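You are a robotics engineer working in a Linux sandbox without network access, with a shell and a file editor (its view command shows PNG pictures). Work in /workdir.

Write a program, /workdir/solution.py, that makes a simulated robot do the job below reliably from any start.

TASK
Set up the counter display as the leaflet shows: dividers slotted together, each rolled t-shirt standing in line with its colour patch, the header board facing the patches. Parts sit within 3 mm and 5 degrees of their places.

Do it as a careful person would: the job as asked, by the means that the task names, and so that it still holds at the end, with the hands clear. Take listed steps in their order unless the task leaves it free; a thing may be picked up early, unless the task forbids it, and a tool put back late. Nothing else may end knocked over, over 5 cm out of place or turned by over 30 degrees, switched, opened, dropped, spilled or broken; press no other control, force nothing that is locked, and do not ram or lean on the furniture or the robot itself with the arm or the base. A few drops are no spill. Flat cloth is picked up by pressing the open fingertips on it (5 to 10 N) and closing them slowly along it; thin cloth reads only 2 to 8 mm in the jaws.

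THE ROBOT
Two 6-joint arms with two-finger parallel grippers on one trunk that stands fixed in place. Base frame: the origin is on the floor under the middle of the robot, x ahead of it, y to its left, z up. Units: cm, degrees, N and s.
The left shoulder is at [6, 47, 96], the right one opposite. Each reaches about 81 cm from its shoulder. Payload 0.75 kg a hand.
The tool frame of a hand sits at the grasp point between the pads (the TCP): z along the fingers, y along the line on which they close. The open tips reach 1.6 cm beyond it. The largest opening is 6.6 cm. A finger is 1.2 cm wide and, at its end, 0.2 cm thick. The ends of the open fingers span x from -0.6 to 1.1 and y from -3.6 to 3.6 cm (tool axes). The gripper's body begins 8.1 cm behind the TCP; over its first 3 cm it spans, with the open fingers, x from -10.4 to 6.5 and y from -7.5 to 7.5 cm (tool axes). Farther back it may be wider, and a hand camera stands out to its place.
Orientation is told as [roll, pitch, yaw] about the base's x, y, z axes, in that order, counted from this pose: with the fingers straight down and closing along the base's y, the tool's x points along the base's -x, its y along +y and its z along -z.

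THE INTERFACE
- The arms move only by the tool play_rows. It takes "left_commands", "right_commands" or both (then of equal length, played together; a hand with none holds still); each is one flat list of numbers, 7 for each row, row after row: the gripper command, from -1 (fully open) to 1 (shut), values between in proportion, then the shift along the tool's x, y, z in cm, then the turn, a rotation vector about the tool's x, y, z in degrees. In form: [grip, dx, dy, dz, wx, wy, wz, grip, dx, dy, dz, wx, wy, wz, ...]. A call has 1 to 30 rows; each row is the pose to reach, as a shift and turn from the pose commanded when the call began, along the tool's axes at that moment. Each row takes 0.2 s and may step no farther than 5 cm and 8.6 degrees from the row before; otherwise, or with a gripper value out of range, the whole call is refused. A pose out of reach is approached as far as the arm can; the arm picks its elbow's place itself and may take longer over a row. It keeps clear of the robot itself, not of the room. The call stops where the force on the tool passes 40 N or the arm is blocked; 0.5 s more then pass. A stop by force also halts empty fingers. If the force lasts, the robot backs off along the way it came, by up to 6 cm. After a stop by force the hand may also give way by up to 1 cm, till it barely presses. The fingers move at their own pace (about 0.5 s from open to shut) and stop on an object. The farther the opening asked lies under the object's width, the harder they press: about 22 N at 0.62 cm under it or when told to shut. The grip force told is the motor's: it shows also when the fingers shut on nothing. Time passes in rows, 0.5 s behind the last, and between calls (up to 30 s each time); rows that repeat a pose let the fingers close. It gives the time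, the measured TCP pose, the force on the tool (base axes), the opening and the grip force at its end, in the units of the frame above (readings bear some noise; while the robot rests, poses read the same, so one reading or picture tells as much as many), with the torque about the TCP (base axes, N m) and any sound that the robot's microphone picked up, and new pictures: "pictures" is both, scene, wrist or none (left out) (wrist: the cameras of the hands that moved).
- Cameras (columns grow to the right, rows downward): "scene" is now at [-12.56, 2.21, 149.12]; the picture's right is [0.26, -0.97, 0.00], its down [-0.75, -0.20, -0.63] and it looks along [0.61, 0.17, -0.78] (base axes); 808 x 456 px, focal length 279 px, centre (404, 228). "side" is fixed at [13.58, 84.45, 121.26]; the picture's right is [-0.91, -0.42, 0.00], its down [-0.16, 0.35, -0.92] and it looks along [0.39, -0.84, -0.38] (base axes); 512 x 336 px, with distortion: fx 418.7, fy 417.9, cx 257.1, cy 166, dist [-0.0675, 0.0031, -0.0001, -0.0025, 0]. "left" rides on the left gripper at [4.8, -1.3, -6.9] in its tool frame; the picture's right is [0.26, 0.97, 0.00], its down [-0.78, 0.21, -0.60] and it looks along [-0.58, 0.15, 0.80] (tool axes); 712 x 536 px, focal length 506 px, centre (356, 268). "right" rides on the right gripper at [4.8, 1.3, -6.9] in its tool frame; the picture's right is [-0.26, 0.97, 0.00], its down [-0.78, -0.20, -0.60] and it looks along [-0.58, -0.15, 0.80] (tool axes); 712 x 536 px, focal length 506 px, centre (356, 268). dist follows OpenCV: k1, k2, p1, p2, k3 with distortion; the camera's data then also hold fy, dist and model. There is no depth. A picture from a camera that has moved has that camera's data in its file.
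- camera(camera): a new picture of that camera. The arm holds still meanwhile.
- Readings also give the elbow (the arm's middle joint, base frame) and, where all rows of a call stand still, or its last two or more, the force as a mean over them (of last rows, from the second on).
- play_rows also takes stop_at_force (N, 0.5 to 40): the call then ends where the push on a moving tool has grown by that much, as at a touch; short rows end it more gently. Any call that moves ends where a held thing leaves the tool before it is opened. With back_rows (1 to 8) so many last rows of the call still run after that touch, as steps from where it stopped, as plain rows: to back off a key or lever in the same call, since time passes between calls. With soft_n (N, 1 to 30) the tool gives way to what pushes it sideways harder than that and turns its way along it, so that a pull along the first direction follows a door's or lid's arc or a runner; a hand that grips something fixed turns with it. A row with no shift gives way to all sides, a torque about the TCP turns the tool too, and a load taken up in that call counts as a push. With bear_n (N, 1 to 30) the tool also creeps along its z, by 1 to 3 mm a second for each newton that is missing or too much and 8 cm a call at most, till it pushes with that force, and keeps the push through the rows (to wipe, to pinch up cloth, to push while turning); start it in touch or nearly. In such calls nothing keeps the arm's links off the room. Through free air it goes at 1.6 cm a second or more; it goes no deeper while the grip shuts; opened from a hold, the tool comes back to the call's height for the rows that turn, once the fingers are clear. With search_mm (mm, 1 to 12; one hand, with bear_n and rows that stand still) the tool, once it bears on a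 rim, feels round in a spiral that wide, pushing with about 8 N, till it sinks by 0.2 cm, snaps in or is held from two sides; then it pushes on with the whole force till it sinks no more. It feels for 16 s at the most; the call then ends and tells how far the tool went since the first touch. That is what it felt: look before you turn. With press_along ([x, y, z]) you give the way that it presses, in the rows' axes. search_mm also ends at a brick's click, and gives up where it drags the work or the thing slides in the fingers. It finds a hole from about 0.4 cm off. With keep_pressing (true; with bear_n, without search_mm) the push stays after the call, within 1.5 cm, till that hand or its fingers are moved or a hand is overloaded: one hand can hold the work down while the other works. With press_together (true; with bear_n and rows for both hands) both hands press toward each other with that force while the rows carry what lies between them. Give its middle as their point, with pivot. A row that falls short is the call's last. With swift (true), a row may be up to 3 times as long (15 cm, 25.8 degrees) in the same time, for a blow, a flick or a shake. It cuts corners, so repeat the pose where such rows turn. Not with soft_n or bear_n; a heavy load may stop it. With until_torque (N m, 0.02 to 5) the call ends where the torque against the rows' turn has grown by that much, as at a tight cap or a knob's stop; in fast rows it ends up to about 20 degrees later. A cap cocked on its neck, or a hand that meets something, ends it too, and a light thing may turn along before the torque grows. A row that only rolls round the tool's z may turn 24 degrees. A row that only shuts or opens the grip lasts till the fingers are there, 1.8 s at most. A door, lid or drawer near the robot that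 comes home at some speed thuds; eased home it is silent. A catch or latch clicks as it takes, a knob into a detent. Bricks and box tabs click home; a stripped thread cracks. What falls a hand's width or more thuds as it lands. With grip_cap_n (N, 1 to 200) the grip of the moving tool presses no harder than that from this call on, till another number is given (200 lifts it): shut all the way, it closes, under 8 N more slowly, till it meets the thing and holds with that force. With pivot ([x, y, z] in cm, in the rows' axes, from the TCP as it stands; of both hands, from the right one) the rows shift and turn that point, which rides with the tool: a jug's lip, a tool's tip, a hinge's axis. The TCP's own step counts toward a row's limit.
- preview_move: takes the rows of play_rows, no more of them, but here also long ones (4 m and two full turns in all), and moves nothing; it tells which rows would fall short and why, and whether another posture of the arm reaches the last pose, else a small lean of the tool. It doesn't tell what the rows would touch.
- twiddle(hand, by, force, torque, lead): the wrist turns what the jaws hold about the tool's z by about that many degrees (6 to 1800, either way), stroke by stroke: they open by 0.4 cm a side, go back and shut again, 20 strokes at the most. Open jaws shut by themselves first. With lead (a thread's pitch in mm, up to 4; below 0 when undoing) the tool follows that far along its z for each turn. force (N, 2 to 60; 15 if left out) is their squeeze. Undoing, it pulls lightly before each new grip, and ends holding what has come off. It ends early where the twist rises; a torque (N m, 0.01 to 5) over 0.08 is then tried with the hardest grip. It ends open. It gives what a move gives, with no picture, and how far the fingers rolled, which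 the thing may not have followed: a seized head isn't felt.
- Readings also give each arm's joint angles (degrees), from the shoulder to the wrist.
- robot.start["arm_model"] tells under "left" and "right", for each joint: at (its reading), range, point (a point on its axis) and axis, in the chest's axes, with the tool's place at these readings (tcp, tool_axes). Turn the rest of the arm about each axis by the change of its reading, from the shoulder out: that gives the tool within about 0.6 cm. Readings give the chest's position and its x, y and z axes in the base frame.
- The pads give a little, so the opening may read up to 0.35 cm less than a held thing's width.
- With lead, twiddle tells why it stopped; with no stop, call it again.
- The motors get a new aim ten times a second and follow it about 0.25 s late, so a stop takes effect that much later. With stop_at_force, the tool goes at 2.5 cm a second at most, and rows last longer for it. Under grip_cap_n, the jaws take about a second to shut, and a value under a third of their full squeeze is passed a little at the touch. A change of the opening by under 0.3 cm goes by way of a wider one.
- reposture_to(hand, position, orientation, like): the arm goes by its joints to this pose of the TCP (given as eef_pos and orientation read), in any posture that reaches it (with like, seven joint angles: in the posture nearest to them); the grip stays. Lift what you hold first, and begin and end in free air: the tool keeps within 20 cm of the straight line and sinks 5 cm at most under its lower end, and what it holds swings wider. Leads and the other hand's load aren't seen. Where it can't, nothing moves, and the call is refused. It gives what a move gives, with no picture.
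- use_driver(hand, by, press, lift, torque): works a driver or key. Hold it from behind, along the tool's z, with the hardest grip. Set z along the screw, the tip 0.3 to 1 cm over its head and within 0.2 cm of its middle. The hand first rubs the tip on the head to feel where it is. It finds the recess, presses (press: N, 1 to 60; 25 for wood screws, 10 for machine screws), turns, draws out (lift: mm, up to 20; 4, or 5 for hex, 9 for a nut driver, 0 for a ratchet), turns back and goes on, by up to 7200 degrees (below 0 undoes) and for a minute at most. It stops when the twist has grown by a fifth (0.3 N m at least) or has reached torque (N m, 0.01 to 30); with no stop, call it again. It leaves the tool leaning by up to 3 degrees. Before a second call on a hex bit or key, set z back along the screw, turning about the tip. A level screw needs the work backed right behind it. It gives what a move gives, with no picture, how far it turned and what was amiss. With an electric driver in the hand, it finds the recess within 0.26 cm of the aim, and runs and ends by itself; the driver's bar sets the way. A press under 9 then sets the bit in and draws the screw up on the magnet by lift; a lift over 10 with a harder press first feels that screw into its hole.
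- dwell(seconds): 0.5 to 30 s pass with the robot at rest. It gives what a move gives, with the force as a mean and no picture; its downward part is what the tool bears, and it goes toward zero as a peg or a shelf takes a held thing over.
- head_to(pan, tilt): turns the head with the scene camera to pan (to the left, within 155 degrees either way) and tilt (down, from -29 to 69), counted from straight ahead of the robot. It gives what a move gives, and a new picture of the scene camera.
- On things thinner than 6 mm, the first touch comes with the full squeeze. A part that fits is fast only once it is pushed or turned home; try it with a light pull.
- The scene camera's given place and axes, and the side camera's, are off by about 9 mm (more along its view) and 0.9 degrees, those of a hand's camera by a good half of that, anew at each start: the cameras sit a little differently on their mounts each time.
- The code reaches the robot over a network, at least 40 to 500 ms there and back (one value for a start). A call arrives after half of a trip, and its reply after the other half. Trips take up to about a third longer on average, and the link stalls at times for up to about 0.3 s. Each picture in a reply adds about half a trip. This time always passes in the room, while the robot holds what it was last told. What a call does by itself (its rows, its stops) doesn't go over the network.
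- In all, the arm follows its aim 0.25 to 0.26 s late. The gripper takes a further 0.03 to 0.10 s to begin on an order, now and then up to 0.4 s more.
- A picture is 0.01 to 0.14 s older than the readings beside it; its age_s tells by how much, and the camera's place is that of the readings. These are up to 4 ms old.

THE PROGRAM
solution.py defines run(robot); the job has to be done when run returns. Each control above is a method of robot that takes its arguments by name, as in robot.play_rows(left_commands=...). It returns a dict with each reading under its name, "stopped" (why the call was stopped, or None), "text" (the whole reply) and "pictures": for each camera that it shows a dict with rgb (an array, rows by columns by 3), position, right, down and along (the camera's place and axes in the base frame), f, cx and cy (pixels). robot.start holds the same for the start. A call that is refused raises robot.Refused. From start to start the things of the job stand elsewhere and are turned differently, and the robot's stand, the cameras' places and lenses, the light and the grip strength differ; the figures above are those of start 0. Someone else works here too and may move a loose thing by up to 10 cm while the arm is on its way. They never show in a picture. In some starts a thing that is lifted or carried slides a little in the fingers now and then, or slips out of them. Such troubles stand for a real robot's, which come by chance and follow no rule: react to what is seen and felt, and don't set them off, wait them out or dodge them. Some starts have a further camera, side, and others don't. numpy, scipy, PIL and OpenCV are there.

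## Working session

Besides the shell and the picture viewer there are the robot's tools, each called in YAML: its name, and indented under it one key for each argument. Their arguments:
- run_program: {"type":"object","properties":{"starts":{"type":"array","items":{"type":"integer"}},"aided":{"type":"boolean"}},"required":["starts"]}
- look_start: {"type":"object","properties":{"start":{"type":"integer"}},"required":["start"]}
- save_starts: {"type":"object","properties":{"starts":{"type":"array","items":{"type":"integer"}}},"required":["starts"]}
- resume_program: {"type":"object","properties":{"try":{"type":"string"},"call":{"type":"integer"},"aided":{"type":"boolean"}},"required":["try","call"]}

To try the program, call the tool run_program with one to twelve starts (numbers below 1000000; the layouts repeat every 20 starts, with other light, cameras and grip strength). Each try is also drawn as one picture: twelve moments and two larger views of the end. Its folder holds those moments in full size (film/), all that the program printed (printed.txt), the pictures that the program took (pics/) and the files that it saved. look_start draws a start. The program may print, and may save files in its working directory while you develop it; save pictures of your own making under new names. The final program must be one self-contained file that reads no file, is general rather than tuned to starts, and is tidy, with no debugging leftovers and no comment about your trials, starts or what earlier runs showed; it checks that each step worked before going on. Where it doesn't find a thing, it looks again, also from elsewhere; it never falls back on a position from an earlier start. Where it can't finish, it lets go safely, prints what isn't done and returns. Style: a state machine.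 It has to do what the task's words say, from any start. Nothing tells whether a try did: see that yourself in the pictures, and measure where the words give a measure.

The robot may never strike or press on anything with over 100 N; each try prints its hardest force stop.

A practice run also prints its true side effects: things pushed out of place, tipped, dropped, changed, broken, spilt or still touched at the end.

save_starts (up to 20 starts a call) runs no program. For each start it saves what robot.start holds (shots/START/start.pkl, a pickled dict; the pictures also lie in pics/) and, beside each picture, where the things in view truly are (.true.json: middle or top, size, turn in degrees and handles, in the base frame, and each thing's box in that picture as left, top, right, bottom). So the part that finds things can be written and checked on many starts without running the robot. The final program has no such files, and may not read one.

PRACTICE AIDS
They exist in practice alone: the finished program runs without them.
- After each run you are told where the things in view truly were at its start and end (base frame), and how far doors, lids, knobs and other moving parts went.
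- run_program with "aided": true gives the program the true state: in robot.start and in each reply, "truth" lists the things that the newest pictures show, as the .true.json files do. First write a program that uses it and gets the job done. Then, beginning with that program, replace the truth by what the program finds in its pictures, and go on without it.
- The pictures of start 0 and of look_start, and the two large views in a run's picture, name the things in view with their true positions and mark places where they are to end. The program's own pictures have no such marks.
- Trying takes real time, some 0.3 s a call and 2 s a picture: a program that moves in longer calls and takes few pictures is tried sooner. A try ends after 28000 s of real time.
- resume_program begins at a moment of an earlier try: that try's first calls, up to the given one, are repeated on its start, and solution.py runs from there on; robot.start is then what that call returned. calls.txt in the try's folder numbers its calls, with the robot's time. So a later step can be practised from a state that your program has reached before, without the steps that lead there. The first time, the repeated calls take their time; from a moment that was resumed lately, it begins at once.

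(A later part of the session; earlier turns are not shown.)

```bash
cd /workdir && cat src/a_geometry.py src/b_arm.py
```

```text
"""Sets up the counter display: dividers, rolled t-shirts and header board.

The parts are found by matching their edges in the pictures.  The same matches
calibrate both arms and their cameras, so that the program works in true poses.
A state machine (class Job) then moves one part at a time and checks each step.
Units are cm and, unless a name or a call says degrees, radians.
"""
from collections import Counter
from contextlib import suppress
from functools import lru_cache, partial
from itertools import combinations, product

import cv2
import numpy as np
from scipy.linalg import block_diag
from scipy.spatial import ConvexHull, KDTree
from scipy.spatial.transform import Rotation

X, Y, Z = np.eye(3)


# ---------------------------------------------------------------- poses

def pose(position=(0, 0, 0), rotation=np.eye(3)):
    T = np.eye(4)
    T[:3, :3], T[:3, 3] = rotation, position
    return T


def inv(T):
    return pose(-T[:3, :3].T @ T[:3, 3], T[:3, :3].T)


def apply(T, points):
    return np.asarray(points) @ T[:3, :3].T + T[:3, 3]


def rotate(vector):
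    return cv2.Rodrigues(np.asarray(vector, float))[0]


def turn(axis, degrees):
    return pose(rotation=rotate(axis * np.radians(degrees)))


def step(d):
    """The pose for a shift d[:3] and a rotation vector d[3:]."""
    return pose(d[:3], rotate(d[3:]))


def gap(A, B):
    """Shift and rotation vector from B to A, along the outer axes."""
    turned = Rotation.from_matrix(A[:3, :3] @ B[:3, :3].T).as_rotvec()
    return np.r_[A[:3, 3] - B[:3, 3], turned]


def raised(T, height):
    return pose(height * Z) @ T


def adjoint(T):
    """Turns a small step in the frame T into the same motion in the outer frame."""
    R = T[:3, :3]
    return np.block([[R, np.cross(T[:3, 3], R.T).T], [np.zeros((3, 3)), R]])


def spread(shift, degrees):
    """Covariance of a pose from its standard deviations."""
    return np.diag(np.r_[np.ones(3) * shift, np.ones(3) * np.radians(degrees)] ** 2)


def root(covariance):
    values, vectors = np.linalg.eigh(covariance)
    keep = values > 1e-12
    return vectors[:, keep] * np.sqrt(values[keep])


def norm(vectors):
    return np.linalg.norm(vectors, axis=-1)


def bearing(vector):
    return np.degrees(np.arctan2(vector[1], vector[0]))


def wrap(degrees):
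    return (degrees + 180) % 360 - 180


# ---------------------------------------------------------------- shapes
# A part's frame lies in the middle of its foot, z up, x from its front to its back.

TRAY_X, TRAY_Y, TRAY_HEIGHT, TRAY_FLOOR = 8.675, 11.355, 6.17, 0.6
ENTRY = TRAY_HEIGHT - TRAY_FLOOR
PITCH, GRID_X, HEADER_X = 5.3, -0.2, 7.81
PATCH_Z = 2.40, 4.18
BOARD = 0.3
ROLL_RADIUS, ROLL_HEIGHT = 2.2, 9.0
OPEN, TIP = 6.6, 1.57
PADS = np.array([0.3, 0, 1.1])  # where the fingers pinch, in the tool frame


class Shape:
    """Convex solids that hide and obstruct, and straight edges that a camera can see."""

    def __init__(self, length=0.0, height=0.0, notches=()):
        self.length, self.height, self.notches = length, height, notches
        self.solids, self.corners = [], np.zeros((0, 3))
        self.skin = np.zeros((0, 3))
        self.edges = np.zeros((0, 4, 3))

    def solid(self, corners):
        corners = np.array(corners, float)
        planes = np.unique(ConvexHull(corners).equations.round(5), axis=0)
        touches = np.abs(corners @ planes[:, :3].T + planes[:, 3]) < 1e-3
        ridges = [np.linspace(corners[i], corners[j], int(norm(corners[i] - corners[j]) / 0.5) + 2)
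                  for i, j in combinations(range(len(corners)), 2) if (touches[i] & touches[j]).sum() > 1]
        self.solids.append(planes)
        self.corners = np.vstack([self.corners, corners])
        self.skin = np.vstack([self.skin, *ridges])

    def box(self, xs, ys, zs):
        self.solid(list(product(xs, ys, zs)))

    def edge(self, a, b, *faces):
        """An edge from a to b that shows where one of its faces (their normals) does."""
        a, b = np.array(a, float), np.array(b, float)
        count = int(norm(b - a) / 0.4 + 0.3)
        along = (b - a) / norm(b - a)
        samples = [[a + (b - a) * (i + 0.5) / count, along, faces[0], faces[-1]] for i in range(count)]
        self.edges = np.concatenate([self.edges, np.reshape(samples, (-1, 4, 3))])

    def off_notches(self, y):
        return all(abs(y - notch) > 0.9 for notch in self.notches)

    def outline(self, eye):
        """Points and directions of the edges that face an eye."""
        sight = eye - self.edges[:, 0]
        facing = np.einsum('nfi,ni->nf', self.edges[:, 2:], sight).max(1) > 0.03 * norm(sight)
        return self.edges[facing, 0], self.edges[facing, 1]

    def hides(self, eye, points, margin=-0.01):
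        hidden = np.zeros(len(points), bool)
        for planes in self.solids:
            room = margin - planes[:, 3] - planes[:, :3] @ eye
            rate = (points - eye) @ planes[:, :3].T
            reach = room / np.where(rate == 0, 1e-9, rate)
            enter, leave = np.where(rate < 0, reach, 0).max(1), np.where(rate >= 0, reach, 1).min(1)
            hidden |= enter < np.minimum(leave, 1)
        return hidden

    def distance(self, points):
        return np.min([(points @ planes[:, :3].T + planes[:, 3]).max(1) for planes in self.solids], axis=0)


class Roll(Shape):
    """A rolled t-shirt: a cylinder with rounded rims, seen by its silhouette."""
    RIM = 0.3

    def __init__(self):
        super().__init__(2 * ROLL_RADIUS, ROLL_HEIGHT)
        angles = np.arange(48) * np.pi / 24
        self.ring = np.c_[np.cos(angles), np.sin(angles), 0 * angles]
        self.solid([u * (ROLL_RADIUS - 0.08) + z * Z for u in self.ring[::3] for z in (0.12, ROLL_HEIGHT - 0.12)])
        self.skin = np.vstack([self.skin, np.outer(np.arange(1, ROLL_HEIGHT), Z)])

    def outline(self, eye):
        points, directions = [], []
        if norm(eye[:2]) > ROLL_RADIUS:
            heights = np.arange(0.6, ROLL_HEIGHT - 0.5, 0.3)
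            for side in (-1, 1):
                angle = np.arctan2(eye[1], eye[0]) + side * np.arccos(ROLL_RADIUS / norm(eye[:2]))
                points.append(ROLL_RADIUS * np.array([np.cos(angle), np.sin(angle), 0]) + np.outer(heights, Z))
                directions.append(np.tile(Z, (len(heights), 1)))
        for z, outward in ((self.RIM, -Z), (ROLL_HEIGHT - self.RIM, Z)):
            core = self.ring * (ROLL_RADIUS - self.RIM) + z * Z
            across, along = ((eye - core) * self.ring).sum(1), (eye - core) @ outward
            normal = np.abs(along)[:, None] * self.ring + np.outer(np.abs(across), outward)
            grazed = across * along < 0
            points.append((core + self.RIM * normal / norm(normal)[:, None])[grazed])
            directions.append(np.cross(Z, self.ring)[grazed])
        return np.vstack(points), np.vstack(directions)

    def distance(self, points):
        return np.maximum(norm(points[:, :2]) - ROLL_RADIUS, np.abs(points[:, 2] - ROLL_HEIGHT / 2) - ROLL_HEIGHT / 2)


def board_shape(length, height, notches=(), notches_up=False, top_corner=0.23):
    shape, half = Shape(length, height, notches), length / 2
    near, far = (top_corner, 0.38) if notches_up else (0.38, top_corner)
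    rim = [(-half, near), (near - half, 0)]
    for y in notches:
        rim += [(y - 0.51, 0), (y - 0.19, 0.32), (y - 0.19, 2.87), (y + 0.19, 2.87), (y + 0.19, 0.32), (y + 0.51, 0)]
    rim += [(half - near, 0), (half, near), (half, height - far), (half - far, height),
            (far - half, height), (-half, height - far)]
    rim = np.array([(0, y, height - z if notches_up else z) for y, z in rim], float)[::-1 if notches_up else 1]
    for a, b in zip(rim, np.roll(rim, -1, axis=0)):
        for face in (X, -X):
            shape.edge(a + face * BOARD / 2, b + face * BOARD / 2, face, np.cross(b - a, X) / norm(b - a))
    shape.box((-BOARD / 2, BOARD / 2), (-half, half), (0, height))
    shape.skin = np.vstack([shape.skin, np.outer(np.arange(1 - half, half), Y) + height / 2 * Z])
    return shape


def tray_shape():
    shape = Shape(2 * TRAY_Y, TRAY_HEIGHT)
    top, inner_x, inner_y, pad_y = TRAY_HEIGHT, 8.0, 10.87, 10.45
    shape.box((-TRAY_X, TRAY_X), (-TRAY_Y, TRAY_Y), (0, TRAY_FLOOR))
    grooves = [GRID_X - PITCH / 2, GRID_X + PITCH / 2]
    pads = np.reshape([-inner_x] + [x + d for x in grooves for d in (-0.185, 0.185)] + [HEADER_X - 0.185], (3, 2))
    for s in (-1, 1):
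        shape.box((s * inner_x, s * TRAY_X), (-TRAY_Y, TRAY_Y), (0, top))
        shape.box((-TRAY_X, TRAY_X), (s * pad_y, s * TRAY_Y), (0, top))
        for z, face in ((0, []), (top, [Z])):
            shape.edge((s * TRAY_X, -TRAY_Y, z), (s * TRAY_X, TRAY_Y, z), s * X, *face)
            shape.edge((-TRAY_X, s * TRAY_Y, z), (TRAY_X, s * TRAY_Y, z), s * Y, *face)
        shape.edge((s * inner_x, -pad_y, top), (s * inner_x, pad_y, top), -s * X, Z)
        shape.edge((s * inner_x, -pad_y, TRAY_FLOOR), (s * inner_x, pad_y, TRAY_FLOOR), -s * X)
        for k in (-1, 1):
            shape.edge((k * TRAY_X, s * TRAY_Y, 0), (k * TRAY_X, s * TRAY_Y, top), k * X, s * Y)
        for a, b in pads:
            shape.edge((a + 0.3, s * pad_y, top), (b - 0.3, s * pad_y, top), Z, -s * Y)
            shape.edge((a + 0.3, s * inner_y, top), (b - 0.3, s * inner_y, top), Z)
        for x in pads.ravel()[1:]:
            shape.edge((x, s * pad_y, TRAY_FLOOR), (x, s * pad_y, top - 0.3), -s * Y)
    prints = [(-10.63, 10.63, 1.78, 4.81)] + [(y - 2, y + 2, *PATCH_Z) for y in COLUMNS]
    for y0, y1, z0, z1 in prints:
        frame = [(-TRAY_X - 0.01, y, z) for y, z in ((y0, z0), (y1, z0), (y1, z1), (y0, z1), (y0, z0))]
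        for a, b in zip(frame, frame[1:]):
            shape.edge(a, b, -X)
    return shape


@lru_cache(maxsize=None)
def finger_shape(width):
    """Both fingers, in the tool frame."""
    shape = Shape()
    for s in (-1, 1):
        def at(xs, ys, zs):
            return [(x, s * (y + width / 2), z) for x, y, z in product(xs, ys, zs)]
        waist = at((-1.77, 1.76), (0.45, 2.19), [-3])
        shape.solid(waist + at((-0.15, 0.82), (0, 0.2), [TIP]))
        shape.solid(waist + at((-2.7, 2.9), (0.45, 2.5), (-5.5, -8.1)))
    return shape


def finger_edges():
    """The edges of the open fingers that their own camera sees."""
    shape = Shape()
    for s in (-1, 1):
        def at(x, y, z):
            return x, s * (y + OPEN / 2), z
        shape.edge(at(0.70, 0, TIP), at(-0.07, 0, TIP), -s * Y)
        shape.edge(at(-0.146, -0.006, 1.557), at(-1.772, 0.446, -3), -s * Y)
        shape.edge(at(0.831, 0.191, 1.583), at(1.5, 1.633, -1.728), X)
    return shape


def wrist_shape(side):
    """The gripper's body, its cameras and the wrist, in the tool frame."""
    shape = Shape()
    shape.box((-1.8, 1.6), (-7.5, 7.5), (-9.9, -7.3))
    shape.box((-3.2, 3.2), (-3.0, 3.0), (-22.0, -9.9))
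    shape.box((-10.6, -2.6), (-2.4, 2.4), (-14.0, -9.5))
    shape.box((2.6, 7.0), (-side * 2.9, side * 0.3), (-10.5, -6.3))
    return shape


def forearm_shape():
    """From the elbow to the wrist, against its x axis."""
    shape = Shape()
    shape.box((-33, 3), (-4, 4), (-4, 4))
    return shape


COLUMNS = PITCH * np.array([1.5, 0.5, -0.5, -1.5])
SHAPES = {
    'tray': tray_shape(),
    'long divider': board_shape(21.58, 5.6, (-PITCH, 0, PITCH), notches_up=True),
    'short divider': board_shape(15.5, 5.6, (-PITCH / 2, PITCH / 2)),
    'header board': board_shape(21.58, 16.5, top_corner=0.67),
    't-shirt': Roll(),
    'fingers': finger_edges(),
}


# ---------------------------------------------------------------- what is uncertain

class Frame:
    """An uncertain pose; corrections are small steps along its own axes."""

    def __init__(self, T=np.eye(4)):
        self.T = T

    def correct(self, d):
        self.T = self.T @ step(d)


class Offsets:
    """By how much an arm's joints truly stand off their readings."""

    def __init__(self):
        self.angles = np.zeros(6)

    def correct(self, d):
        self.angles = self.angles + d


class Belief:
    """One covariance over all uncertain items, six numbers each."""

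    def __init__(self):
        self.items, self.P = [], np.zeros((0, 0))

    def reset(self, item, covariance):
        if item not in self.items:
            item.columns = slice(len(self.P), len(self.P) + 6)
            self.items.append(item)
            self.P = np.pad(self.P, (0, 6))
        self.P[item.columns] = self.P[:, item.columns] = 0
        self.widen(item, covariance)

    def widen(self, item, covariance):
        self.P[item.columns, item.columns] += covariance

    def correct(self, d):
        for item in self.items:
            item.correct(d[item.columns])

    def snapshot(self):
        return self.P.copy(), [dict(vars(item)) for item in self.items]

    def restore(self, snapshot):
        self.P = snapshot[0].copy()
        for item, values in zip(self.items, snapshot[1]):
            vars(item).update(values)

    def motion(self, item, effect):
        """Spreads an item's 6 x 6 effect over the columns of all items."""
        full = np.zeros((6, len(self.P)))
        full[:, item.columns] = effect
        return full


# ---------------------------------------------------------------- arms

JOINTS = [0, 1, 3, 4, 5, 6]
FINGERS_DOWN = np.diag([-1.0, 1.0, -1.0])
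WRIST = np.array([0, 0, -20.0])
REACH = 60.4  # from the shoulder to the wrist
# For each joint: the range in which it is used, and the narrower one that is preferred.
USED = np.radians([(-165, 165), (-90, 69), (20, 160), (-85, 85), (22, 120), (-170, 170)])
LIKED = np.radians([(-150, 150), (-70, 65), (52, 140), (-55, 55), (42, 105), (-150, 150)])


def leaning(yaw, tilt, roll=0):
    """A tool rotation whose fingers lean by tilt towards the bearing yaw (degrees)."""
    return turn(Z, yaw) @ turn(Y, -tilt) @ turn(X, roll) @ pose(rotation=FINGERS_DOWN)


def jacobian(tool, axes, points):
    return np.vstack([np.cross(axes, tool[:3, 3] - points).T, axes.T])


def camera_pose(picture):
    axes = np.c_[picture['right'], picture['down'], picture['along']]
    return pose(picture['position'], Rotation.from_matrix(axes).as_matrix())


class Arm:
    """Kinematics and calibration of one arm.  q are the joint angles as they are read."""

    def __init__(self, name, start):
        model, chest = start['arm_model'][name], np.array(start['chest position'])
        self.name, self.side = name, 1 if name == 'left' else -1
        self.zero = np.radians(model['at'])[JOINTS]
        self.limits = np.radians(model['range'])[JOINTS]
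        self.axes = np.array(model['axis'])[JOINTS]
        self.axes /= norm(self.axes)[:, None]
        self.points = np.array(model['point'])[JOINTS] + chest
        self.flange = pose(model['tcp'] + chest, Rotation.from_matrix(np.transpose(model['tool_axes'])).as_matrix())
        self.shoulder = self.points[1]
        self.body, self.forearm = wrist_shape(self.side), forearm_shape()
        self.base, self.offsets, self.jitter = Frame(pose(self.shoulder)), Offsets(), Frame()
        self.mount = Frame(inv(self.told_pose(start)) @ camera_pose(start['pictures'][name]))
        self.read(start)

    def doubt(self, belief, shift):
        belief.reset(self.base, spread(shift, [0.6, 0.6, 2]))
        belief.reset(self.offsets, np.diag(np.radians([1.5, 1, 1, 3, 3, 3]) ** 2))
        belief.reset(self.mount, spread([0.5, 0.5, 1.1], 0.5))
        belief.reset(self.jitter, spread(0, 0))

    def told_pose(self, reply):
        rotation = Rotation.from_euler('xyz', reply[self.name + '_orientation'], degrees=True).as_matrix()
        return pose(reply[self.name + '_eef_pos'], rotation @ FINGERS_DOWN)

    def read(self, reply):
        """Takes the joint angles that agree best with both the rounded angles and the told pose."""
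        q = np.radians(reply[self.name + '_joint angles'])[JOINTS]
        at, axes, points = self.chain(q)
        weights = np.repeat([0.04, 1.0], 3)
        J = weights[:, None] * jacobian(at, axes, points)
        self.q = q + np.linalg.solve(J.T @ J + np.eye(6), J.T @ (weights * gap(self.told_pose(reply), at)))
        self.width = reply[self.name + '_width']

    def chain(self, q):
        """The tool pose of the flawless arm, and its joints' axes and points."""
        T, axes, points = np.eye(4), np.zeros((6, 3)), np.zeros((6, 3))
        for j in range(6):
            axes[j], points[j] = T[:3, :3] @ self.axes[j], apply(T, self.points[j])
            R = rotate(axes[j] * (q[j] - self.zero[j]))
            T = pose(points[j] - R @ points[j], R) @ T
        return T @ self.flange, axes, points

    def solve(self, T, q):
        """Joint angles near q that bring the flawless arm to T."""
        for _ in range(40):
            at, axes, points = self.chain(q)
            miss = gap(T, at)
            if np.abs(miss).max() < 1e-4:
                break
            change = np.linalg.lstsq(jacobian(at, axes, points), miss, rcond=1e-6)[0]
            q = np.clip(q + change / max(1, np.abs(change).max() / 0.3), *self.limits.T)
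        return q

    def stand(self):
        return self.base.T @ pose(-self.shoulder)

    def tool(self, q=None):
        """Where the tool truly is at the readings q."""
        q = self.q if q is None else q
        return self.stand() @ self.chain(q + self.offsets.angles)[0] @ self.jitter.T

    def angles(self, T, q):
        """The readings near q at which the tool truly is at T."""
        return self.solve(inv(self.stand()) @ T, q + self.offsets.angles) - self.offsets.angles

    def hull(self, T):
        """The open fingers, the hand and the forearm, each with its pose, when the tool is at T."""
        _, axes, points = self.chain(self.angles(T, self.zero) + self.offsets.angles)
        elbow = self.stand() @ pose(points[2], np.c_[axes[3], axes[2], np.cross(axes[3], axes[2])])
        return [(finger_shape(OPEN), T), (self.body, T), (self.forearm, elbow)]

    def stretch(self, T):
        """How far the wrist is from the shoulder with the tool at T."""
        return norm(apply(T, WRIST) - self.base.T[:3, 3])

    def strain(self, T):
        """A cost that grows as the joints leave their preferred ranges for T; infinite if they can't go there."""
        q = self.angles(T, self.zero)
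        excess = ((q[:, None] - LIKED) / (USED - LIKED)).max(1).clip(0)
        return 4 * excess @ excess if excess.max() < 1 and norm(gap(T, self.tool(q))) < 0.01 else np.inf

    def motion(self, belief, q):
        """How the true tool moves with each correction of the belief."""
        _, axes, points = self.chain(q + self.offsets.angles)
        joints = adjoint(self.stand()) @ np.vstack([np.cross(points, axes).T, axes.T])
        return (belief.motion(self.base, adjoint(self.base.T)) + belief.motion(self.offsets, joints)
                + belief.motion(self.jitter, adjoint(self.tool(q))))
```

```bash
cd /workdir && cat src/c_vision.py
```

```text
# ---------------------------------------------------------------- pictures

class View:
    """A picture, with the state of the arms when it was taken."""
    BINS = 12

    def __init__(self, picture, arm, arms):
        self.arm, self.told = arm, camera_pose(picture)
        self.q = {a: a.q for a in arms}
        self.widths = {a: round(max(a.width, 0), 1) for a in arms}
        self.rgb, self.f = np.ascontiguousarray(picture['rgb']), picture['f']
        self.centre = np.array([picture['cx'], picture['cy']]) - 0.5
        self.size = np.array(self.rgb.shape[1::-1])
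        self.maps = None

    def smooth(self, blur=0.7):
        return cv2.GaussianBlur(self.rgb.astype(np.float32), (0, 0), blur)

    def camera(self):
        return self.arm.tool(self.q[self.arm]) @ self.arm.mount.T if self.arm else self.told

    def pixels(self, local):
        return local[..., :2] / np.maximum(local[..., 2:], 0.1) * self.f + self.centre

    def inside(self, pixels):
        return ((pixels > 4) & (pixels < self.size - 5)).all(-1)

    def rays(self, pixels):
        return np.insert((pixels - self.centre) / self.f, 2, 1, axis=-1) @ self.camera()[:3, :3].T

    def on_plane(self, pixels, height):
        """Where the rays of these pixels meet a level plane; far away if they don't."""
        eye, rays = self.camera()[:3, 3], self.rays(pixels)
        return eye + rays * ((height - eye[2]) / np.minimum(rays[..., 2:], -1e-3))

    def slopes(self, T, points, directions):
        """Pixels and normals of edges of a thing at T, and how its motion shifts them across."""
        camera = self.camera()
        M = inv(camera) @ T
        local = apply(M, points)
        pixels = self.pixels(local)
        along = self.pixels(apply(M, points + 0.01 * directions)) - pixels
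        normals = along[:, ::-1] * [-1, 1] / (norm(along)[:, None] + 1e-12)
        depth = local[:, 2]
        pull = np.c_[normals, -(normals * local[:, :2]).sum(1) / depth] * (self.f / depth)[:, None] @ camera[:3, :3].T
        return pixels, normals, np.c_[pull, np.cross(apply(T, points), pull)]

    def bins(self, normals):
        return np.round(np.arctan2(normals[..., 1], normals[..., 0]) * self.BINS / np.pi).astype(int) % self.BINS

    def edge_distance(self, pixels, normals):
        """Pixels to the nearest edge of the picture that runs the same way."""
        if self.maps is None:
            soft = self.smooth(0.86)
            dx, dy = cv2.Sobel(soft, cv2.CV_32F, 1, 0), cv2.Sobel(soft, cv2.CV_32F, 0, 1)
            best = (dx * dx + dy * dy).argmax(2)[..., None]
            dx, dy = (np.take_along_axis(d, best, 2)[..., 0].astype(np.int16) for d in (dx, dy))
            edges = cv2.Canny(dx, dy, 20, 40, L2gradient=True) > 0
            angles = np.arctan2(dy, dx) * self.BINS / np.pi
            self.maps = np.zeros((self.BINS, *edges.shape), np.uint8)
            for b in range(self.BINS):
                alike = edges & (np.abs((angles - b + self.BINS / 2) % self.BINS - self.BINS / 2) < 1.1)
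                self.maps[b] = np.minimum(10 * cv2.distanceTransform((~alike).astype(np.uint8), cv2.DIST_L2, 3) + 0.5, 255)
        at = np.clip(np.round(pixels), 0, self.size - 1).astype(int)
        return self.maps[self.bins(normals), at[..., 1], at[..., 0]] * np.float32(0.1)

    def crossings(self, pixels, normals, radius):
        """Offsets and strengths of the five clearest edges along each normal."""
        offsets = np.arange(-radius - 2, radius + 3.0)
        lines = pixels[:, None] + offsets[:, None] * normals[:, None]
        profile, smooth = 0, self.smooth()
        for aside in range(-2, 3):
            at = (lines + aside * (normals[:, ::-1] * [1, -1])[:, None]).astype(np.float32)
            profile += cv2.remap(smooth, at, None, cv2.INTER_CUBIC, borderMode=cv2.BORDER_REPLICATE) / 5
        slope = norm(profile[:, 2:] - profile[:, :-2]) / 2
        a, b, c = slope[:, :-2], slope[:, 1:-1], slope[:, 2:]
        peaks = np.where((b > a) & (b >= c), b, 0)
        places = offsets[2:-2] + np.clip(0.5 * (a - c) / np.minimum(a - 2 * b + c, -1e-6), -0.5, 0.5)
        order = np.argsort(-peaks, axis=1)[:, :5]
        peaks = np.take_along_axis(peaks, order, 1)
        return np.take_along_axis(places, order, 1), peaks ** 2 / (peaks ** 2 + 36)

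    def segments(self):
        """The picture's straight lines, as pairs of pixels."""
        large = cv2.resize(self.rgb.max(2), None, fx=2, fy=2, interpolation=cv2.INTER_CUBIC)
        lines = cv2.createLineSegmentDetector().detect(large)[0]
        return np.zeros((0, 2, 2)) if lines is None else lines.reshape(-1, 2, 2) / 2 - 0.25

    def tints(self, points):
        """Colours at these points, as two log ratios that don't depend on brightness."""
        at = np.round(self.pixels(apply(inv(self.camera()), points))).astype(int)
        red, green, blue = np.log(self.smooth()[at[:, 1], at[:, 0]] + 4).T
        return np.c_[red - (green + blue) / 2, (green - blue) * 0.87]


def agreement(views, points, directions, blur):
    """For each set of edge points in the room, how well it lies on the edges of the views."""
    score = np.zeros(len(points))
    for view in views:
        back = inv(view.camera())
        pixels = view.pixels(apply(back, points))
        along = view.pixels(apply(back, points + 0.01 * directions)) - pixels
        nearness = np.exp(-0.5 * (view.edge_distance(pixels, along[..., ::-1] * [-1, 1]) / blur) ** 2)
        score += ((nearness - 0.25) * view.inside(pixels)).sum(1)
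    return score


def match_edges(A, offsets, strengths, z, blurs):
    """Finds the correction z (unit prior) whose edge shifts A z best meet the crossings.

    Returns z and its information matrix."""
    start = z
    for blur in blurs:
        miss = offsets - (A @ (z - start))[:, None]
        odds = strengths * np.exp(-0.5 * (miss / blur) ** 2)
        odds *= 0.25 / blur ** 2 / (odds.sum(1, keepdims=True) + 0.15)
        information = A.T @ (odds.sum(1)[:, None] * A) + np.eye(len(z))
        z = z + np.linalg.solve(information, A.T @ (odds * miss).sum(1) - z)
    return z, information


# ---------------------------------------------------------------- the things on the counter

ENOUGH = 0.55  # the share of its edges that have to be found for a thing to count as seen
JITTER = spread(0.05, 0.07)  # what the calibration of an arm leaves unexplained at each pose


class Thing(Frame):
    """The tray or a part.  T is its pose in the tool that holds it, in the tray it is in, or in the room."""

    def __init__(self, kind, T, holder=None):
        super().__init__(T)
        self.kind, self.shape = kind, SHAPES[kind]
        self.holder, self.tray, self.column = holder, None, None

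    def pose(self, view=None):
        if self.holder:
            return self.holder.tool(view.q[self.holder] if view else None) @ self.T
        return self.tray.T @ self.T if self.tray else self.T

    def put(self, T, holder=None, tray=None):
        self.holder, self.tray = holder, tray
        self.T = np.eye(4)
        self.T = inv(self.pose()) @ T


class World:
    """Keeps the things and the arms' calibration in step with the pictures."""

    def __init__(self, arms):
        self.arms, self.things, self.belief = arms, [], Belief()
        self.fingers = {arm: Thing('fingers', np.eye(4), arm) for arm in arms}
        self.random = np.random.default_rng(0)
        for arm in arms:
            arm.doubt(self.belief, 1.0)
            self.belief.reset(self.fingers[arm], spread(0, 0))

    def add(self, thing, covariance):
        if thing not in self.things:
            self.things.append(thing)
        self.belief.reset(thing, covariance)

    def shown(self, view, points, skip=None):
        """Which of these points the view shows; skip is a thing that hides nothing."""
        camera = view.camera()
        eye, local = camera[:3, 3], apply(inv(camera), points)
        shown = (local[:, 2] > 1) & view.inside(view.pixels(local))
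        blockers = [(thing.shape, thing.pose(view), -0.01) for thing in self.things if thing is not skip]
        for arm in self.arms:
            tool = arm.tool(view.q[arm])
            if skip is not self.fingers[arm]:
                blockers.append((finger_shape(view.widths[arm]), tool, 0.08))
            if arm is not view.arm:
                blockers.append((arm.body, tool, 0.2))
        sight = (points - eye) / norm(points - eye)[:, None]
        for shape, T, margin in blockers:
            corners = apply(T, shape.corners) - eye
            middle = corners.mean(0)
            near = shown & (norm(np.cross(sight, middle)) < norm(corners - middle).max() + 0.5)
            if near.any():
                back = inv(T)
                shown[near] = ~shape.hides(apply(back, eye), apply(back, points[near]), margin)
        return shown

    def outline(self, view, thing):
        """A thing's pose, and in its own frame the edge points and directions that the view shows."""
        T = thing.pose(view)
        eye = apply(inv(T), view.camera()[:3, 3])
        points, directions = thing.shape.outline(eye)
        keep = ~thing.shape.hides(eye, points)
        points, directions = points[keep], directions[keep]
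        keep = self.shown(view, apply(T, points), thing)
        return T, points[keep], directions[keep]

    def in_view(self, view):
        return [thing for thing in self.things if len(self.outline(view, thing)[1]) >= 12]

    def support(self, views, thing):
        """The share of a thing's edge points that lie on edges of the pictures, and their number."""
        misses = np.concatenate([view.edge_distance(*view.slopes(*self.outline(view, thing))[:2]) for view in views])
        return (misses < 1.5).sum() / max(len(misses), 1), len(misses)

    def rater(self, views, thing):
        """A function that rates small steps of a thing, and how its edges feel these steps."""
        seen, feel = [], np.zeros((6, 6))
        for view in views:
            T, points, directions = self.outline(view, thing)
            stride = len(points) // 130 + 1
            points, directions = points[::stride], directions[::stride]
            if len(points):
                _, normals, slopes = view.slopes(T, points, directions)
                seen.append((view, inv(view.camera()) @ T, points, normals, stride))
                J = slopes @ adjoint(T)
                feel += J.T @ J / len(J)

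        def rate(steps, blur):
            turns, score = Rotation.from_rotvec(steps[:, 3:]).as_matrix(), np.zeros(len(steps))
            for view, M, points, normals, stride in seen:
                local = points @ (M[:3, :3] @ turns).transpose(0, 2, 1) + apply(M, steps[:, :3])[:, None]
                pixels = view.pixels(local)
                nearness = np.exp(-0.5 * (view.edge_distance(pixels, normals) / blur) ** 2)
                score += stride * ((nearness - 0.4) * view.inside(pixels)).sum(1)
            return score
        return rate, feel / max(len(seen), 1)

    def search(self, views, thing, covariance):
        """The step of a thing, within this covariance, that suits the views best, and its score."""
        rate, feel = self.rater(views, thing)
        L = root(covariance)
        feel, unit = L.T @ feel @ L, np.eye(L.shape[1])
        draws = int(np.clip(40 * np.sqrt(np.linalg.det(feel / 25 + unit)), 300, 60000))
        z = self.random.normal(size=(draws, len(unit)))
        z[0] = 0
        for blur in (6, 5, 4, 3, 2, 1.4, 1):
            score = np.concatenate([rate(part @ L.T, blur) for part in np.array_split(z, len(z) // 1000 + 1)])
            score -= 0.5 * (z * z).sum(1)
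            best = z[np.argsort(-score)[:int(np.sqrt(len(z)) / 4)]]
            near = root(np.linalg.inv(feel / (0.6 * blur) ** 2 + unit))
            z = np.repeat(best, 70, axis=0)
            z = np.vstack([best, z + self.random.normal(size=z.shape) @ near.T])
        return L @ best[0], score.max()

    def settle(self, views, thing, covariance):
        """Moves a guessed thing to where it suits the views best, and returns its score."""
        found, score = self.search(views, thing, covariance)
        thing.correct(found)
        return score

    def drift(self, view, thing):
        """How a thing moves against the view's camera with each correction of the belief."""
        belief, arm = self.belief, view.arm
        motion = -arm.motion(belief, view.q[arm]) - belief.motion(arm.mount, adjoint(view.camera()))
        if thing.holder:
            motion += thing.holder.motion(belief, view.q[thing.holder])
        if thing.tray:
            motion += belief.motion(thing.tray, adjoint(thing.tray.T))
        return motion + belief.motion(thing, adjoint(thing.pose(view)))

    def lock_on(self, views, thing):
        """The correction that puts a thing where it matches the views best, if it may be pixels away."""
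        drift = adjoint(inv(thing.pose(views[0]))) @ self.drift(views[0], thing)
        covariance = drift @ self.belief.P @ drift.T
        if np.trace(self.rater(views, thing)[1] @ covariance) < 2.5 ** 2:
            return np.zeros(len(self.belief.P))
        found, _ = self.search(views, thing, 1.7 * covariance)
        return self.belief.P @ drift.T @ np.linalg.pinv(covariance, 1e-9) @ found

    def edge_rows(self, view, things):
        """Pixels, normals and dependence on the belief of these things' edge points."""
        rows = []
        for thing in things:
            pixels, normals, slopes = view.slopes(*self.outline(view, thing))
            rows.append((pixels, normals, slopes @ self.drift(view, thing)))
        return [np.concatenate(a) for a in zip(*rows)]

    def fit(self, view, things, first=()):
        belief = self.belief
        L = root(belief.P)
        z = np.zeros(L.shape[1])
        for thing in [t for t in first if t in things]:
            change = self.lock_on([view], thing)
            belief.correct(change)
            z += np.linalg.lstsq(L, change, rcond=None)[0]
        for radius, blurs in ((6, (2, 1.5, 1.2, 1)), (3, (1, 0.7, 0.7)), (3, (0.7, 0.7))):
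            pixels, normals, J = self.edge_rows(view, things) if things else [[]] * 3
            if len(pixels) == 0:
                return
            better, information = match_edges(J @ L, *view.crossings(pixels, normals, radius), z, blurs)
            belief.correct(L @ (better - z))
            z = better
        belief.P = L @ np.linalg.solve(information, L.T)

    def absorb(self, view, first=(), enough=ENOUGH):
        """Corrects the belief by a view, locking on to the things in first beforehand.

        Returns the support of each thing in view; one with too little has corrected nothing."""
        belief = self.belief
        for arm in self.arms:
            belief.reset(arm.jitter, JITTER)
        belief.widen(view.arm.offsets, np.eye(6) * np.radians(0.01) ** 2)
        things, seen = self.in_view(view), {}
        while things:
            before = belief.snapshot()
            self.fit(view, things, first)
            seen.update({thing: self.support([view], thing) for thing in things})
            if all(seen[thing][0] >= enough for thing in things):
                break
            belief.restore(before)
            things = [thing for thing in things if seen[thing][0] >= enough]
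        for arm in self.arms:
            arm.jitter.T = np.eye(4)
        return seen

    def refine(self, views):
        """Fits the belief to all these views, taken with open fingers, at once; each has a jitter of its own."""
        belief = self.belief
        for arm in self.arms:
            belief.reset(arm.jitter, spread(0, 0))
        L = root(belief.P)
        z = np.zeros(L.shape[1])
        for _ in range(3):
            shared, own, crossings = [], [], []
            for view in views:
                things = self.in_view(view) + [self.fingers[view.arm]]
                pixels, normals, J = (a[::2] for a in self.edge_rows(view, things))
                shared.append(J @ L)
                own.append(J[:, view.arm.jitter.columns] @ root(JITTER))
                crossings.append(view.crossings(pixels, normals, 6))
            A = np.hstack([np.vstack(shared), block_diag(*own)])
            better, information = match_edges(A, *map(np.vstack, zip(*crossings)), np.pad(z, (0, 6 * len(views))),
                                              (2, 1.5, 1.2, 1, 0.7, 0.7))
            belief.correct(L @ (better[:len(z)] - z))
            z = better[:len(z)]
        belief.P = L @ np.linalg.inv(information)[:len(z), :len(z)] @ L.T

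    def best_of(self, attempts, views, thing):
        """Makes each attempt from the same belief, and keeps the one that suits a thing best."""
        start, results = self.belief.snapshot(), []
        for attempt in attempts:
            self.belief.restore(start)
            attempt()
            results.append((self.support(views, thing)[0], self.belief.snapshot()))
        support, best = max(results, key=lambda result: result[0])
        self.belief.restore(best)
        trace('best of', thing.kind, [r[0] for r in results])
        return support

    def calibrate(self, views, tray):
        """Places a hand's camera by the fingers, then its arm by the tray.  Returns the lesser support."""
        fingers = self.fingers[views[0].arm]

        def by_fingers():
            self.belief.correct(self.lock_on(views, fingers))
            for view in views[:3]:
                self.fit(view, [fingers])

        def by_tray(first):
            for view in views[first:] + views[:first]:
                self.absorb(view, [tray], enough=0.65)
        return min(self.best_of([by_fingers] * 2, views, fingers),
                   self.best_of([partial(by_tray, first) for first in range(4)], views, tray))

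    def unexplained(self, view, pixels):
        """Which of these pixels lie off the outlines of all known things."""
        known = np.vstack([view.slopes(*self.outline(view, thing))[0] for thing in self.things])
        return KDTree(known).query(pixels)[0] > 4

    def novelty(self, views, thing):
        """The share of a guessed thing's edge points that no known thing accounts for."""
        own = np.concatenate([self.unexplained(view, view.slopes(*self.outline(view, thing))[0]) for view in views])
        return own.sum() / max(len(own), 1)

    def straight_guesses(self, views, kind, floor, walls, allowed):
        """Boards or trays that stand at an allowed point, with their top along a line of a picture; best first.

        walls tells how far the thing's middle may be from such a line."""
        shape, guesses = SHAPES[kind], []
        for view in views:
            for (a, b), wall in product(view.on_plane(view.segments(), floor + shape.height), walls):
                spare = shape.length - norm(b - a)
                if -2 < spare < shape.length - 4:
                    T = pose([*(a + b)[:2] / 2, floor]) @ turn(Z, wrap(2 * (bearing(b - a) - 90)) / 2) @ pose(wall * X)
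                    slides = np.outer(np.linspace(-1, 1, 61) * (spare / 2 + 1), np.eye(6)[1])
                    guesses += [self.guess([view], Thing(kind, T), slides)] if allowed(T[:3, 3]) else []
        return ranked(guesses)

    def new_lines(self, views, heights, allowed):
        """The ends of straight edges in the room that no known thing explains, best confirmed first."""
        eyes, rays = [], []
        for view in views:
            segments = view.segments()
            own = self.unexplained(view, np.linspace(segments[:, 0], segments[:, 1], 8)).mean(0)
            segments = segments[(own > 0.3) & (norm(segments[:, 1] - segments[:, 0]) > 30)]
            rays += list(view.rays(segments))
            eyes += [view.camera()[:3, 3]] * len(segments)
        planes, pairings = np.array([np.cross(*pair) for pair in rays]), []
        for eye, pair in zip(eyes, rays):
            depths = ((eyes - eye) * planes).sum(1)[:, None] / (planes @ pair.T + 1e-12)
            ends = eye + depths[:, :, None] * pair
            lengths, rises = norm(ends[:, 1] - ends[:, 0]), np.abs(ends[:, 1, 2] - ends[:, 0, 2])
            likely = ((ends[..., 2] > heights[0]) & (ends[..., 2] < heights[1]) & (depths > 10)).all(1)
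            ends = ends[likely & (lengths > 3) & (lengths < 23) & (rises < 0.7 * lengths)]
            if len(ends):
                spans = ends[:, 1:] - ends[:, :1]
                scores = agreement(views, ends[:, :1] + spans * np.linspace(0.1, 0.9, 8)[:, None], spans, 1.5)
                pairings.append(((scores * norm(spans[:, 0]) ** 0.5).max(), ends[scores.argmax()]))
        lines = []
        for ends in ranked(pairings):
            known = any(np.abs(t.shape.distance(apply(inv(t.pose()), ends))).max() < 0.25 for t in self.things)
            again = any(norm(np.cross(ends - a, b - a)).max() < 0.35 * norm(b - a) for a, b in lines)
            if allowed(ends.mean(0)) and not known and not again:
                lines.append(ends)
        return lines

    def board_guesses(self, views, kind, floor, allowed):
        """Boards at any slant, with a long edge on a line that the views agree on; best first."""
        shape, guesses = SHAPES[kind], []
        rim, directions = shape.edges[::len(shape.edges) // 60, :2].transpose(1, 0, 2) * [0, 1, 1]
        slides = np.arange(-0.4 * shape.length, 0.4 * shape.length, 0.4)
        about_line = np.array([turn(Y, angle) @ pose([0, slide, -z])
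                               for slide, angle, z in product(slides, range(0, 360, 4), (0, shape.height))])
        for a, b in self.new_lines(views, (floor - 0.3, floor + shape.height + 7), allowed)[:30]:
            line = pose((a + b) / 2) @ turn(Z, bearing(b - a) - 90) @ turn(X, np.degrees(np.arcsin((b - a)[2] / norm(b - a))))
            poses = line @ about_line[np.abs(about_line[:, 1, 3]) < (shape.length - norm(b - a)) / 2 + 1]
            poses = poses[(poses[:, 2, :3] @ shape.corners.T).min(1) + poses[:, 2, 3] > floor - 0.6]
            if len(poses):
                turns = poses[:, :3, :3].transpose(0, 2, 1)
                near = [view for view in views if self.shown(view, np.array([a, b])).any()]
                scores = agreement(near, rim @ turns + poses[:, None, :3, 3], directions @ turns, 2.5)
                guesses.append((scores.max(), Thing(kind, poses[scores.argmax()])))
        return ranked(guesses)

    def round_guesses(self, views, poses):
        """Rolls within 2 cm of these poses where the views show something like one, best first."""
        shifts = np.array([(x, y, 0) for x, y in product(np.arange(-2, 2.1, 0.25), repeat=2)])
        return ranked([self.guess(views, Thing('t-shirt', T), np.c_[shifts @ T[:3, :3], 0 * shifts]) for T in poses])

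    def guess(self, views, thing, steps):
        scores = self.rater(views, thing)[0](steps, 2)
        thing.correct(steps[scores.argmax()])
        return scores.max(), thing


def shows(seen, thing):
    """Whether what World.absorb has returned confirms a thing."""
    return seen.get(thing, (0, 0))[0] >= ENOUGH


def ranked(scored):
    return [thing for score, thing in sorted(scored, key=lambda entry: -entry[0]) if score > 0]


COUNTER_X, COUNTER_Y = (26, 78), (-56, 56)


def on_counter(point):
    return COUNTER_X[0] < point[0] < COUNTER_X[1] and COUNTER_Y[0] < point[1] < COUNTER_Y[1]
```

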